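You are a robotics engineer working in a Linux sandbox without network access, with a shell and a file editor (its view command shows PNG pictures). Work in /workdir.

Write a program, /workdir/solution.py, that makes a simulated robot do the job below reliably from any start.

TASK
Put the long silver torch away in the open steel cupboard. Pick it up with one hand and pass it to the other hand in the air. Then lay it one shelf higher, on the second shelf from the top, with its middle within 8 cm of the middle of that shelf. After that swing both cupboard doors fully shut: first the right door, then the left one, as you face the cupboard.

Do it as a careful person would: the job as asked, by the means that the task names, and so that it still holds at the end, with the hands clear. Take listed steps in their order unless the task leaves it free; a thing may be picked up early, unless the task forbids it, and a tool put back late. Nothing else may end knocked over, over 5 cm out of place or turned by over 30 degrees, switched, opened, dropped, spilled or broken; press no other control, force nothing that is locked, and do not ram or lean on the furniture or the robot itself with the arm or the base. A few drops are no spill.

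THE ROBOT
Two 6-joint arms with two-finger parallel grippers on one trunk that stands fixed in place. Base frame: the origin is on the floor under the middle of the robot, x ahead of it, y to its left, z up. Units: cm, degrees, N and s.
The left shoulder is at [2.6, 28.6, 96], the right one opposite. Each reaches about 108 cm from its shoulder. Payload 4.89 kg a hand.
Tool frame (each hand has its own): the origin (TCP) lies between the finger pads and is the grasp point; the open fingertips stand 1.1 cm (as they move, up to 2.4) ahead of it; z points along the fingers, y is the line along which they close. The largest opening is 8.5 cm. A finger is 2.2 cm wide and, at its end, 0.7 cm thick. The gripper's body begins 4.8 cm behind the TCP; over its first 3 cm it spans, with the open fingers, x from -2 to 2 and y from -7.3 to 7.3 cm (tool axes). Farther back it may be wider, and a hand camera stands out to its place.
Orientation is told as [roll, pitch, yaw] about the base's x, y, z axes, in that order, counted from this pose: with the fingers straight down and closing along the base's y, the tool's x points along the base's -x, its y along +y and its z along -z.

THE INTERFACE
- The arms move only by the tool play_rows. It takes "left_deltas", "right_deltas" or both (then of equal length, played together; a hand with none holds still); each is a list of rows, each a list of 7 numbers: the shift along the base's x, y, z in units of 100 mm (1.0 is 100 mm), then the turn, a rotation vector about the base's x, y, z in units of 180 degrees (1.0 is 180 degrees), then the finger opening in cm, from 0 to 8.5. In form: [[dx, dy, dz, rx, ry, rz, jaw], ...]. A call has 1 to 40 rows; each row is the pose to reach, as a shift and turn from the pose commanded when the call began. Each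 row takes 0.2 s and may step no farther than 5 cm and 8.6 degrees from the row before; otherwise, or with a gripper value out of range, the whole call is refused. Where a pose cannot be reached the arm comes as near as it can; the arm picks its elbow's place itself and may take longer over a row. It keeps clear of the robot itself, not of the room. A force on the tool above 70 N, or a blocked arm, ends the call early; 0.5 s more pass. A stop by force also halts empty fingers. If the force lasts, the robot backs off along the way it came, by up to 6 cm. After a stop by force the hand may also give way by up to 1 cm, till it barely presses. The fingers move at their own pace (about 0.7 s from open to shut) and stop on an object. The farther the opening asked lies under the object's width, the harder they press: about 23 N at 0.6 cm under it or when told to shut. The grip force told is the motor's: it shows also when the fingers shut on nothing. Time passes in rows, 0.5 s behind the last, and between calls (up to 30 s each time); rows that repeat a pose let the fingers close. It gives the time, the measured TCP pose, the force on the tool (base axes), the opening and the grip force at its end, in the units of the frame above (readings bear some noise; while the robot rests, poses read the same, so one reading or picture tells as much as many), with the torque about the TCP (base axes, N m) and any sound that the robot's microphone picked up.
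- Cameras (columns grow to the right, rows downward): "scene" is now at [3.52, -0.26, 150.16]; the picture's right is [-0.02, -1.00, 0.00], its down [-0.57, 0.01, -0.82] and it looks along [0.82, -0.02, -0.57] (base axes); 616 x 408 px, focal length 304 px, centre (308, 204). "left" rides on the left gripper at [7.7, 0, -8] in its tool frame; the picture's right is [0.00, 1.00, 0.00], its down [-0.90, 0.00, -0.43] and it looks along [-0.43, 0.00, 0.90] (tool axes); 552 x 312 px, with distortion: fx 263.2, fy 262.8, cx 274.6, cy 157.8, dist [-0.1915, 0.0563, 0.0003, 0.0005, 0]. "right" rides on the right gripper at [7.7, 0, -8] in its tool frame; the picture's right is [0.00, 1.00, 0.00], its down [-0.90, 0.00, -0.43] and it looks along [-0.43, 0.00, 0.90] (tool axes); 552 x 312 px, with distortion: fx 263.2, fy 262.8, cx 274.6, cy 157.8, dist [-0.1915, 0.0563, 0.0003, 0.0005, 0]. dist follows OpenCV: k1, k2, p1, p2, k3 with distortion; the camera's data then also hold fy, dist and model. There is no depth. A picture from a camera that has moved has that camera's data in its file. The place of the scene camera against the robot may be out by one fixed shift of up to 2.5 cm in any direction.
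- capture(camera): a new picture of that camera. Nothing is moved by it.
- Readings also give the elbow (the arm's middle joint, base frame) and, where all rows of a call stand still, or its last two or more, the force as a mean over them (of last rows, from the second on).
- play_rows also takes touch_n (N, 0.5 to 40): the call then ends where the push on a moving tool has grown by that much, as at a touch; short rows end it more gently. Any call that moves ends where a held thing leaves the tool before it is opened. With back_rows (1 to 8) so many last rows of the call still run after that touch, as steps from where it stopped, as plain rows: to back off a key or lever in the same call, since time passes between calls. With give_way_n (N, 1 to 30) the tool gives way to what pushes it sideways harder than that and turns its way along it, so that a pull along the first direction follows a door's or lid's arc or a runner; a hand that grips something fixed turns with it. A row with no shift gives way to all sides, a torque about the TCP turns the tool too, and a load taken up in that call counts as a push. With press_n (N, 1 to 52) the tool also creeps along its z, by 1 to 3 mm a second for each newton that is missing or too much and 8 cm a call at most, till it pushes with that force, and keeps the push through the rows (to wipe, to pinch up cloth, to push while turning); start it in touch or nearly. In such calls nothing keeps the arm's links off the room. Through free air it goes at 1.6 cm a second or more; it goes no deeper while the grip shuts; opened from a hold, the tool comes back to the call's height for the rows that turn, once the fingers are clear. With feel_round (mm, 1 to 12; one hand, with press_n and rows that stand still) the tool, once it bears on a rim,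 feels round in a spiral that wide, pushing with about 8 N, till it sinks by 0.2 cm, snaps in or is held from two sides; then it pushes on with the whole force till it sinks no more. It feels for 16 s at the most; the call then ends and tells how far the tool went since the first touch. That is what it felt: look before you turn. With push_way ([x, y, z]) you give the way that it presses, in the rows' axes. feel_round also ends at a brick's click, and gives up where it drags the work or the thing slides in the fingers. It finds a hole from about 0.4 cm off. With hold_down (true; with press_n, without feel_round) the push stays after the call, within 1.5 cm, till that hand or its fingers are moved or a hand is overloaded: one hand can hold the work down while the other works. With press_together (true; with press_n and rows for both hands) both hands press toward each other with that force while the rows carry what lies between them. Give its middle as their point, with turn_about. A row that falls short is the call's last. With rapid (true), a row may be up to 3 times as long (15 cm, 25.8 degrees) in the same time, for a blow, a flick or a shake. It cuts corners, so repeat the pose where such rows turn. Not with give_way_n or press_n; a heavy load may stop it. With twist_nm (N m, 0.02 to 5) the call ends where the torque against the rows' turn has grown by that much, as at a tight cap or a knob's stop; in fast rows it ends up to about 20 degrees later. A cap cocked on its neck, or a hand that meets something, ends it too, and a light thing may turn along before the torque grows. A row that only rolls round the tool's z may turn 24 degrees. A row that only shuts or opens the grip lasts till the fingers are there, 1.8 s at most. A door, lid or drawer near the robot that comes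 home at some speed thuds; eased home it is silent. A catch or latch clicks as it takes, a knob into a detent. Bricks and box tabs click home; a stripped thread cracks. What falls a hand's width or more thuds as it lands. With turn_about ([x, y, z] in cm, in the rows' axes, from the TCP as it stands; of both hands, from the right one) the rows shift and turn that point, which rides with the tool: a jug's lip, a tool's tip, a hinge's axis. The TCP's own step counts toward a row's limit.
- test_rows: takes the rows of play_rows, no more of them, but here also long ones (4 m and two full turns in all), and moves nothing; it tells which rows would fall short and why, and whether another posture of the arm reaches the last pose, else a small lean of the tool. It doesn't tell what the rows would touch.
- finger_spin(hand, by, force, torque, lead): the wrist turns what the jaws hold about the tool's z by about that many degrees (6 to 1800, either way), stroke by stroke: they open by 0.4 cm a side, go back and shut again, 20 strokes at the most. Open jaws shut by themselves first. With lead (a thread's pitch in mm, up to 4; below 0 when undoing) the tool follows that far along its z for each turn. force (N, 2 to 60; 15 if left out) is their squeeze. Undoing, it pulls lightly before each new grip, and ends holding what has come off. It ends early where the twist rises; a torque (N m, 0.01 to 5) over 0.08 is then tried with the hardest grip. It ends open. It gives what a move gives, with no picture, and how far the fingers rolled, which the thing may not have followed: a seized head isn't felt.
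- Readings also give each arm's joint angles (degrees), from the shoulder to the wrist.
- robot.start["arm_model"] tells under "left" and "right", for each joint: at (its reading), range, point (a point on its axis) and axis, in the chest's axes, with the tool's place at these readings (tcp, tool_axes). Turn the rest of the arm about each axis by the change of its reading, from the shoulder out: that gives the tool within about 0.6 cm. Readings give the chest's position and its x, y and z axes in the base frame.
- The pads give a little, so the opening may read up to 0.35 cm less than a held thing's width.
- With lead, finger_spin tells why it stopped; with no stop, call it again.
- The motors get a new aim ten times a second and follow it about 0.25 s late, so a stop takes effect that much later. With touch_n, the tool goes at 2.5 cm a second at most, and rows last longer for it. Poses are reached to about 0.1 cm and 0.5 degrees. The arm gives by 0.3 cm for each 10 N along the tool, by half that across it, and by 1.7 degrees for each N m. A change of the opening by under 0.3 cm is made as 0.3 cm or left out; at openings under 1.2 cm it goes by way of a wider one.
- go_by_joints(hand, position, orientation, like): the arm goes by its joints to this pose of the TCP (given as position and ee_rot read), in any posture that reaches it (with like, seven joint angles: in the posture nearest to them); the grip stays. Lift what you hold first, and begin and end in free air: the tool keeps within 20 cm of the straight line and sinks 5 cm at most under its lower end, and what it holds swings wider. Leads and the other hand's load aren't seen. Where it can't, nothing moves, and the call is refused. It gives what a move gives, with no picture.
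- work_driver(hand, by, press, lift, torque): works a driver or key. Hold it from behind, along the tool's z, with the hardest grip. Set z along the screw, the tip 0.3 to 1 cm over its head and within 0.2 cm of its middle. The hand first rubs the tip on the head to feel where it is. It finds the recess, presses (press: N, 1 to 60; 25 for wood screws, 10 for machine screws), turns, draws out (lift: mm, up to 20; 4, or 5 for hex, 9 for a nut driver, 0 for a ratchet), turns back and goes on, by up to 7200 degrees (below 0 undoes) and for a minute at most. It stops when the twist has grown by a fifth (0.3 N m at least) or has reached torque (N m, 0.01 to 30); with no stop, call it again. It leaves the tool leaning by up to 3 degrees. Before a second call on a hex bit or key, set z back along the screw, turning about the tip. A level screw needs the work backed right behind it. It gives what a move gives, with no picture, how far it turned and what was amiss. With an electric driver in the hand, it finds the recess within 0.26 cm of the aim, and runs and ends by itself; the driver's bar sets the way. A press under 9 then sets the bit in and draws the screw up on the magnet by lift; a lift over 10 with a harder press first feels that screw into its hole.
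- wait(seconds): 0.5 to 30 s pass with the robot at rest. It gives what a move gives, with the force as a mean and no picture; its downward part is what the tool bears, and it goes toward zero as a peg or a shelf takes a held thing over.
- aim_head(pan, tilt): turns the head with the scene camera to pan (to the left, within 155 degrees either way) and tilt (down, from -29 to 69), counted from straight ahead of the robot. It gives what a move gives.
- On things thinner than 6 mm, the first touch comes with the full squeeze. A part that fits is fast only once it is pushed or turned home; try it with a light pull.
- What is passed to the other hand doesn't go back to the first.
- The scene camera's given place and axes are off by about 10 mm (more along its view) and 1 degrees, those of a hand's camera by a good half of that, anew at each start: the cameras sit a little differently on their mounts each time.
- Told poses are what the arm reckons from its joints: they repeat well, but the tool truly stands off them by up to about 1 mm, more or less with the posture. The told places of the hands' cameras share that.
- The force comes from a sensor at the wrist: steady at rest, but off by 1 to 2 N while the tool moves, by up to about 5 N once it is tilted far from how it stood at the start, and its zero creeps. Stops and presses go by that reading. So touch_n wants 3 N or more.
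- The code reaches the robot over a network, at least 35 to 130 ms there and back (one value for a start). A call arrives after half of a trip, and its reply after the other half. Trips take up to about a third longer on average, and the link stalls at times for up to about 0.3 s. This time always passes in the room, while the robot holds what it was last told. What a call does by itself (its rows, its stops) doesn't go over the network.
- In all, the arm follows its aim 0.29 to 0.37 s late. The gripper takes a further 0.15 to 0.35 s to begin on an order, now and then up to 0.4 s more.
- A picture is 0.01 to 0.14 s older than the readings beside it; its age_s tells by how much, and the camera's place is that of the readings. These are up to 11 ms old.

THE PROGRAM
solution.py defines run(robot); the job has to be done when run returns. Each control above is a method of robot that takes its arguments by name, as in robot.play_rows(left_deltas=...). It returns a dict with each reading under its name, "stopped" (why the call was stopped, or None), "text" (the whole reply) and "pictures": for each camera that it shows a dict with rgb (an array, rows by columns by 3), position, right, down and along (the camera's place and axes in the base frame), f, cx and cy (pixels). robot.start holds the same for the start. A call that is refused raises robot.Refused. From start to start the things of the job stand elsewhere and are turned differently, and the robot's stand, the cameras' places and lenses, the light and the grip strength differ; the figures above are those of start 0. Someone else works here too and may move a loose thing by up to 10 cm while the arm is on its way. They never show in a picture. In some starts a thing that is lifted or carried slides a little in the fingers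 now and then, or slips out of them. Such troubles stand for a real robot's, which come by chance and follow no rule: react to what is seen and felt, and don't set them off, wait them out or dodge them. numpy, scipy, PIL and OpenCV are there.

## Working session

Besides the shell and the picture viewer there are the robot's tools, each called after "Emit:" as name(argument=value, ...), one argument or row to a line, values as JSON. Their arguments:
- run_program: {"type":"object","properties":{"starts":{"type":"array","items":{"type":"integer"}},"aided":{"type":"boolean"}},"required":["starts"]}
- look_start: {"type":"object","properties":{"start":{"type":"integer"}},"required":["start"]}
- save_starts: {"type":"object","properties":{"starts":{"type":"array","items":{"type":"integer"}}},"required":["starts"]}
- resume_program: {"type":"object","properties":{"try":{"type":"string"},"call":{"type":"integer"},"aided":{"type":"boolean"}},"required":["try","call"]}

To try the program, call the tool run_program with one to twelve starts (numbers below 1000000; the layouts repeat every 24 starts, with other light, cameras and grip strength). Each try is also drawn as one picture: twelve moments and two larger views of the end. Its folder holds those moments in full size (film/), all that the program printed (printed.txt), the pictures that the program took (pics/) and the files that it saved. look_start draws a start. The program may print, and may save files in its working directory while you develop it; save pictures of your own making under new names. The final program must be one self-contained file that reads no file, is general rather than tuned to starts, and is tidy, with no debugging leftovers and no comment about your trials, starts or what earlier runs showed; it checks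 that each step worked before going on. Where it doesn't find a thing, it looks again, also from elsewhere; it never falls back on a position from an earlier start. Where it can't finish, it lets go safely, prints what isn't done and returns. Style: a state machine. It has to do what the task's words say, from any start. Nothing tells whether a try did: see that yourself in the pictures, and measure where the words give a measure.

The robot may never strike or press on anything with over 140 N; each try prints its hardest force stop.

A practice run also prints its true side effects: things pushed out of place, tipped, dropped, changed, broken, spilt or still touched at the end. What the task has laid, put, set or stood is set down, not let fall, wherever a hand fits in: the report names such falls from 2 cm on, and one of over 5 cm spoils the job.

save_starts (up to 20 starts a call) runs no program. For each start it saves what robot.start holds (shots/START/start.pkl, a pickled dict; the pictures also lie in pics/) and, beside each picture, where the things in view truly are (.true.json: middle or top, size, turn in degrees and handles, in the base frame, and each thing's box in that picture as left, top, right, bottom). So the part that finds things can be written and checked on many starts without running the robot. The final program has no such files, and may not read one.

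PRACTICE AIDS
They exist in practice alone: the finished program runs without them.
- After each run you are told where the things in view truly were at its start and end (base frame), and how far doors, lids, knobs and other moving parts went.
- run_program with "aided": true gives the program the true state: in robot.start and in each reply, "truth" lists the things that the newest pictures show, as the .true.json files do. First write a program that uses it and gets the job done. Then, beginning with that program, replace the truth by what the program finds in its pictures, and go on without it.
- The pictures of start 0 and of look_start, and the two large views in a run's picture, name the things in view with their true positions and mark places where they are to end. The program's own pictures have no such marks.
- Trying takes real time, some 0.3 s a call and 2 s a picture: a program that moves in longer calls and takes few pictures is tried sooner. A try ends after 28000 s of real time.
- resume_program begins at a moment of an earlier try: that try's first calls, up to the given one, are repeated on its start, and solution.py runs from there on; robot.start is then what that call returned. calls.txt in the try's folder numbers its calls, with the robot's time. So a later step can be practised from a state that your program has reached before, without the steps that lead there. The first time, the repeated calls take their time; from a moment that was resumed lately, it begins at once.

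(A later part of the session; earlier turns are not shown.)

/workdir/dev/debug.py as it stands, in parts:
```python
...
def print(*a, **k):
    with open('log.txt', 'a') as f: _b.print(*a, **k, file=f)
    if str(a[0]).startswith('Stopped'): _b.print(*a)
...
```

View /tmp/stops.png

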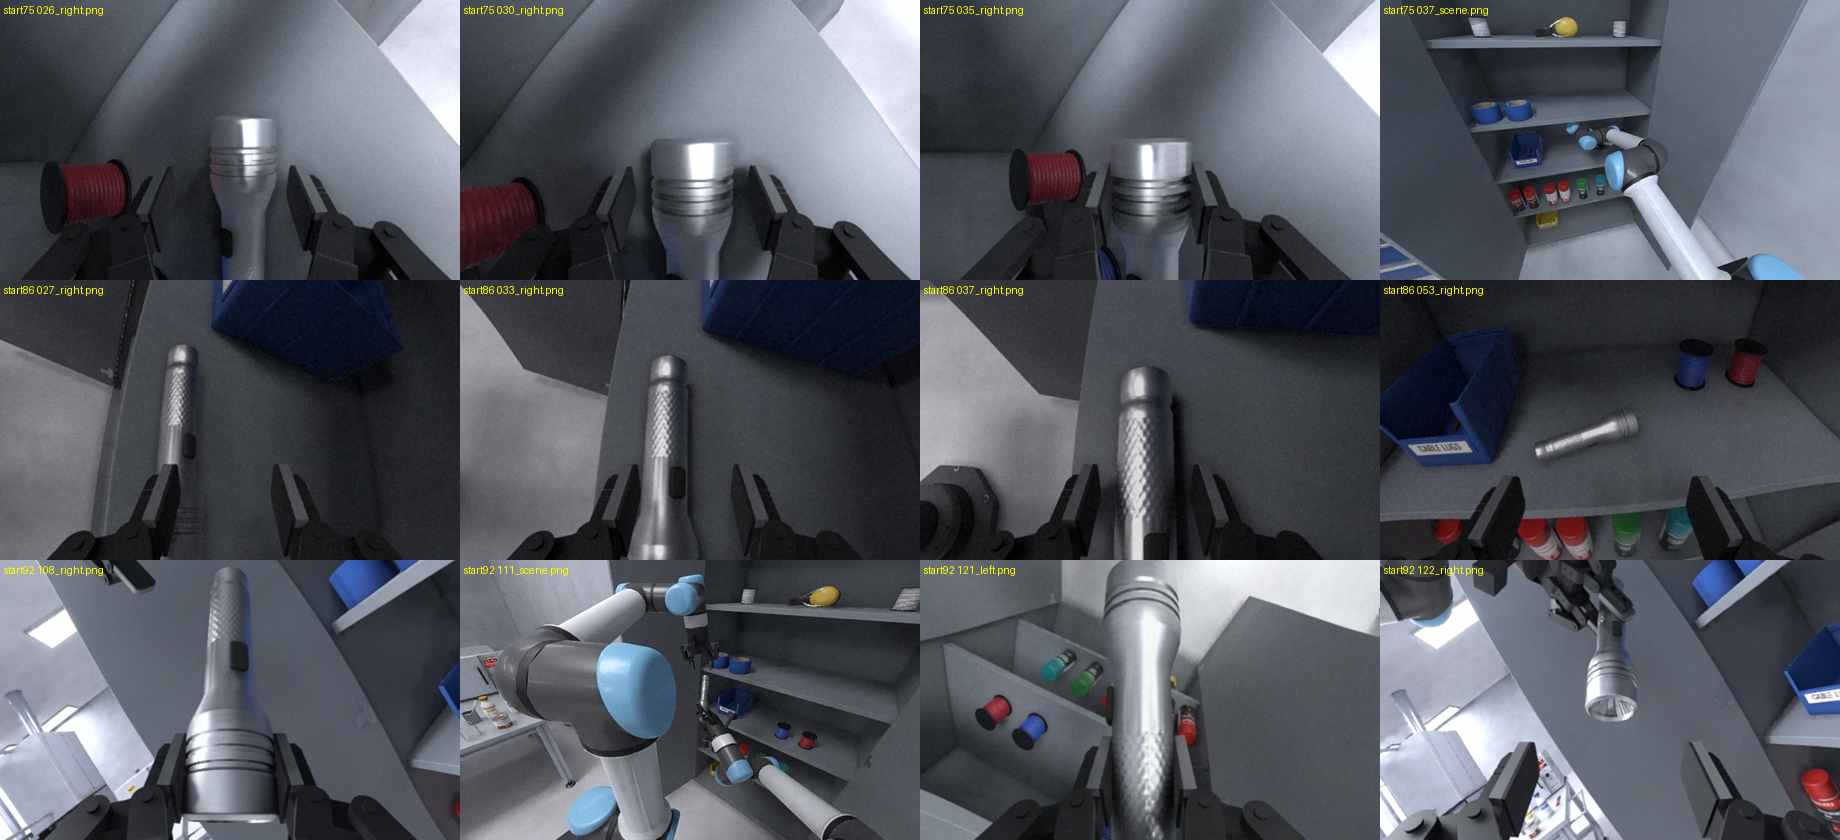

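View /tmp/passes.png

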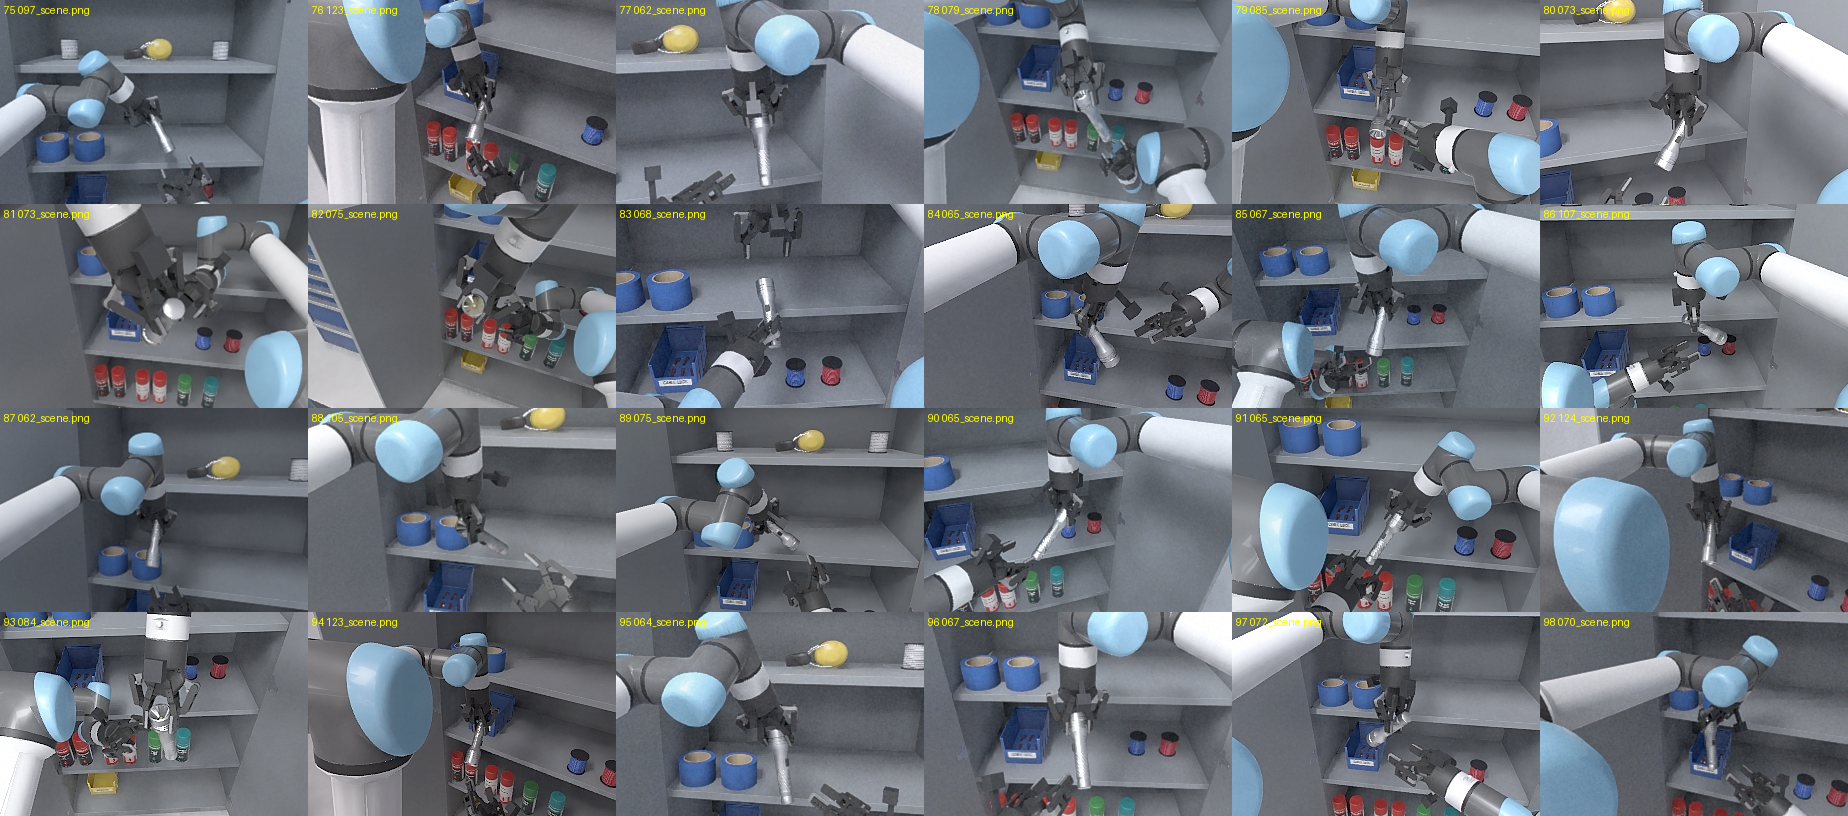

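```bash
cd /workdir && cat > /tmp/sheet.py <<'E'
import glob,os,re
from PIL import Image,ImageDraw
rows=[]
for d in ("022_start75","022_start86","023_start92"):
    ps=sorted(glob.glob(f"runs/{d}/pics/*.png"))[3:]
    calls=[l.split()[-1] for l in open(f"runs/{d}/calls.txt")]
    assert calls.count("capture")==len(ps),(calls.count("capture"),len(ps))
    n=calls[:calls.index("wait")].count("capture")
    rows.append([(d,p) for p in ps[n-2:n+2]])
W,H=460,280
im=Image.new("RGB",(4*W,3*H))
for i,r in enumerate(rows):
    for j,(d,p) in enumerate(r):
        t=Image.open(p).convert("RGB").resize((W,H)); ImageDraw.Draw(t).text((4,4),d[-7:]+" "+os.path.basename(p)+(" before" if j<2 else " after"),fill=(255,255,0)); im.paste(t,(j*W,i*H))
im.save("/tmp/stops.png")
E
python /tmp/sheet.py; sed -n 24,40p runs/022_start75/calls.txt; echo; sed -n 26,40p runs/022_start86/calls.txt; echo; sed -n 104,120p runs/023_start92/calls.txt
```

```text
24 88.1 s play_rows
25 88.1 s test_rows
26 90.0 s play_rows
27 90.1 s capture
28 91.4 s aim_head
29 91.5 s capture
30 105.0 s test_rows
31 107.7 s play_rows
32 109.3 s wait
33 110.0 s test_rows
34 115.9 s play_rows
35 118.2 s play_rows
36 118.2 s capture
37 135.4 s play_rows
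38 135.5 s test_rows
39 141.1 s play_rows
40 141.2 s test_rows

26 86.0 s capture
27 90.2 s test_rows
28 93.1 s play_rows
29 93.2 s capture
30 99.2 s play_rows
31 99.3 s test_rows
32 102.1 s play_rows
33 103.7 s wait
34 103.8 s test_rows
35 104.8 s play_rows
36 105.5 s test_rows
37 111.0 s play_rows
38 111.1 s test_rows
39 115.7 s play_rows
40 118.0 s play_rows

104 292.0 s play_rows
105 292.2 s test_rows
106 296.2 s play_rows
107 297.3 s test_rows
108 303.7 s play_rows
109 303.9 s capture
110 305.3 s aim_head
111 305.4 s capture
112 308.4 s test_rows
113 310.4 s play_rows
114 312.1 s wait
115 312.2 s test_rows
116 314.4 s play_rows
117 315.3 s test_rows
118 318.8 s play_rows
119 321.2 s play_rows
120 321.4 s capture
```

View /tmp/stops.png

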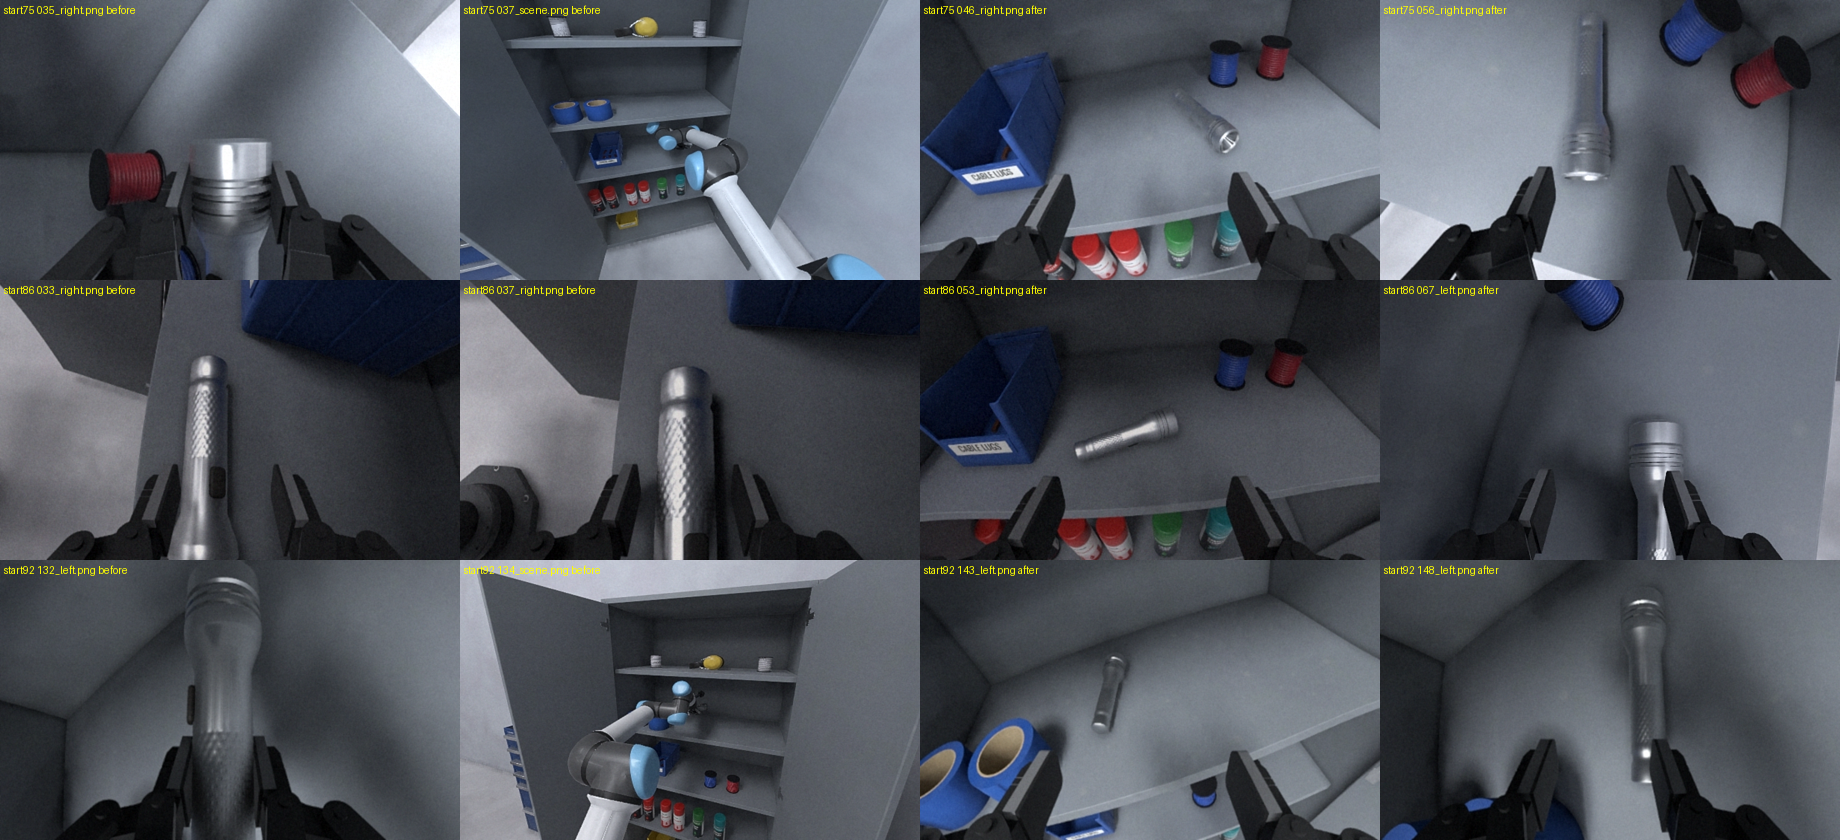

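```bash
cd /workdir && md5sum solution.py runs/022_start75/solution.py runs/023_start98/solution.py; grep -n "open(\|truth\|pickle\|import os" solution.py; ls runs | sed -E 's/_start.*//' | uniq -c | tr '\n' ';'; echo; for r in $(ls runs | sed -E 's/_start.*//' | uniq); do d=$(ls -d runs/${r}_* | head -1); echo "$d lines=$(wc -l < $d/solution.py) truth=$(grep -c truth $d/solution.py) calls=$(wc -l < $d/calls.txt)"; done
python - <<'E'
import numpy as np
d={75:(100,-2.6,103.5,-5),76:(97.6,29.8,98.5,30),77:(96.1,4.8,98.5,5),78:(97.1,10.4,98.5,10),79:(92.9,1.6,93.5,0),80:(103,-5.3,103.5,-5),81:(97,-1.9,98.5,0),82:(96.8,-1.3,98.5,0),83:(97.5,.2,98.5,0),84:(95.9,-4,98.5,-5),85:(97.4,0,98.5,0),86:(100.6,5.6,103.5,5),87:(94.9,.3,98.5,0),88:(99.5,-.1,98.5,0),89:(97.6,1.4,98.5,0),90:(96.6,0,98.5,0),91:(104.6,3,103.5,5),92:(107.5,29.2,108.5,30),93:(97.6,.2,98.5,0),94:(108.8,29.4,108.5,30),95:(98.1,-1.2,98.5,0),96:(96.9,-.9,98.5,0),97:(97.9,-.1,98.5,0),98:(98.5,-.3,98.5,0)}
print({k:round(float(np.hypot(a-c,b-e)),1) for k,(a,b,c,e) in d.items()})
E
```

```text
0be6ee8b6fcf179c1061b54bca1e6a06  solution.py
0be6ee8b6fcf179c1061b54bca1e6a06  runs/022_start75/solution.py
0be6ee8b6fcf179c1061b54bca1e6a06  runs/023_start98/solution.py
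      1 002;      1 004;      1 005;      1 006;      1 007;      1 008;      2 009;      2 010;      6 011;     12 012;      1 013;      8 014;      3 015;     12 016;      6 017;      1 018_extra;     12 018;      1 019;      4 021;     12 022;     12 023;
runs/002_start1 lines= truth= calls=
runs/004_start4 lines=14 truth=0 calls=20
runs/005_start1 lines=453 truth=1 calls=13
runs/006_start25 lines=455 truth=2 calls=14
runs/007_start23 lines=1004 truth=2 calls=48
runs/008_start0 lines=1641 truth=4 calls=49
runs/009_start0 lines=1672 truth=6 calls=45
runs/010_start20 lines=1675 truth=6 calls=65
runs/011_start24 lines=1699 truth=5 calls=90
runs/012_start31 lines=1711 truth=5 calls=49
runs/013_start24 lines=1606 truth=0 calls=500
runs/014_start43 lines=1883 truth=4 calls=102
runs/015_start47 lines=1902 truth=5 calls=153
runs/016_start51 lines=1887 truth=4 calls=102
runs/017_start0 lines=1933 truth=4 calls=177
 lines= truth= calls=
runs/018_extra lines= truth= calls=
runs/019_start65 lines=2013 truth=4 calls=111
runs/021_start20 lines=2037 truth=4 calls=214
runs/022_start75 lines=1923 truth=0 calls=134
runs/023_start87 lines=1923 truth=0 calls=109
{75: 4.2, 76: 0.9, 77: 2.4, 78: 1.5, 79: 1.7, 80: 0.6, 81: 2.4, 82: 2.1, 83: 1.0, 84: 2.8, 85: 1.1, 86: 3.0, 87: 3.6, 88: 1.0, 89: 1.7, 90: 1.9, 91: 2.3, 92: 1.3, 93: 0.9, 94: 0.7, 95: 1.3, 96: 1.8, 97: 0.6, 98: 0.3}bash: runs/002_start1/solution.py: No such file or directory
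grep: runs/002_start1/solution.py: No such file or directory
bash: runs/002_start1/calls.txt: No such file or directory
ls: cannot access 'runs/018_extra_*': No such file or directory
bash: /solution.py: No such file or directory
grep: /solution.py: No such file or directory
bash: /calls.txt: No such file or directory
bash: runs/018_extra/solution.py: No such file or directory
grep: runs/018_extra/solution.py: No such file or directory
bash: runs/018_extra/calls.txt: No such file or directory
```

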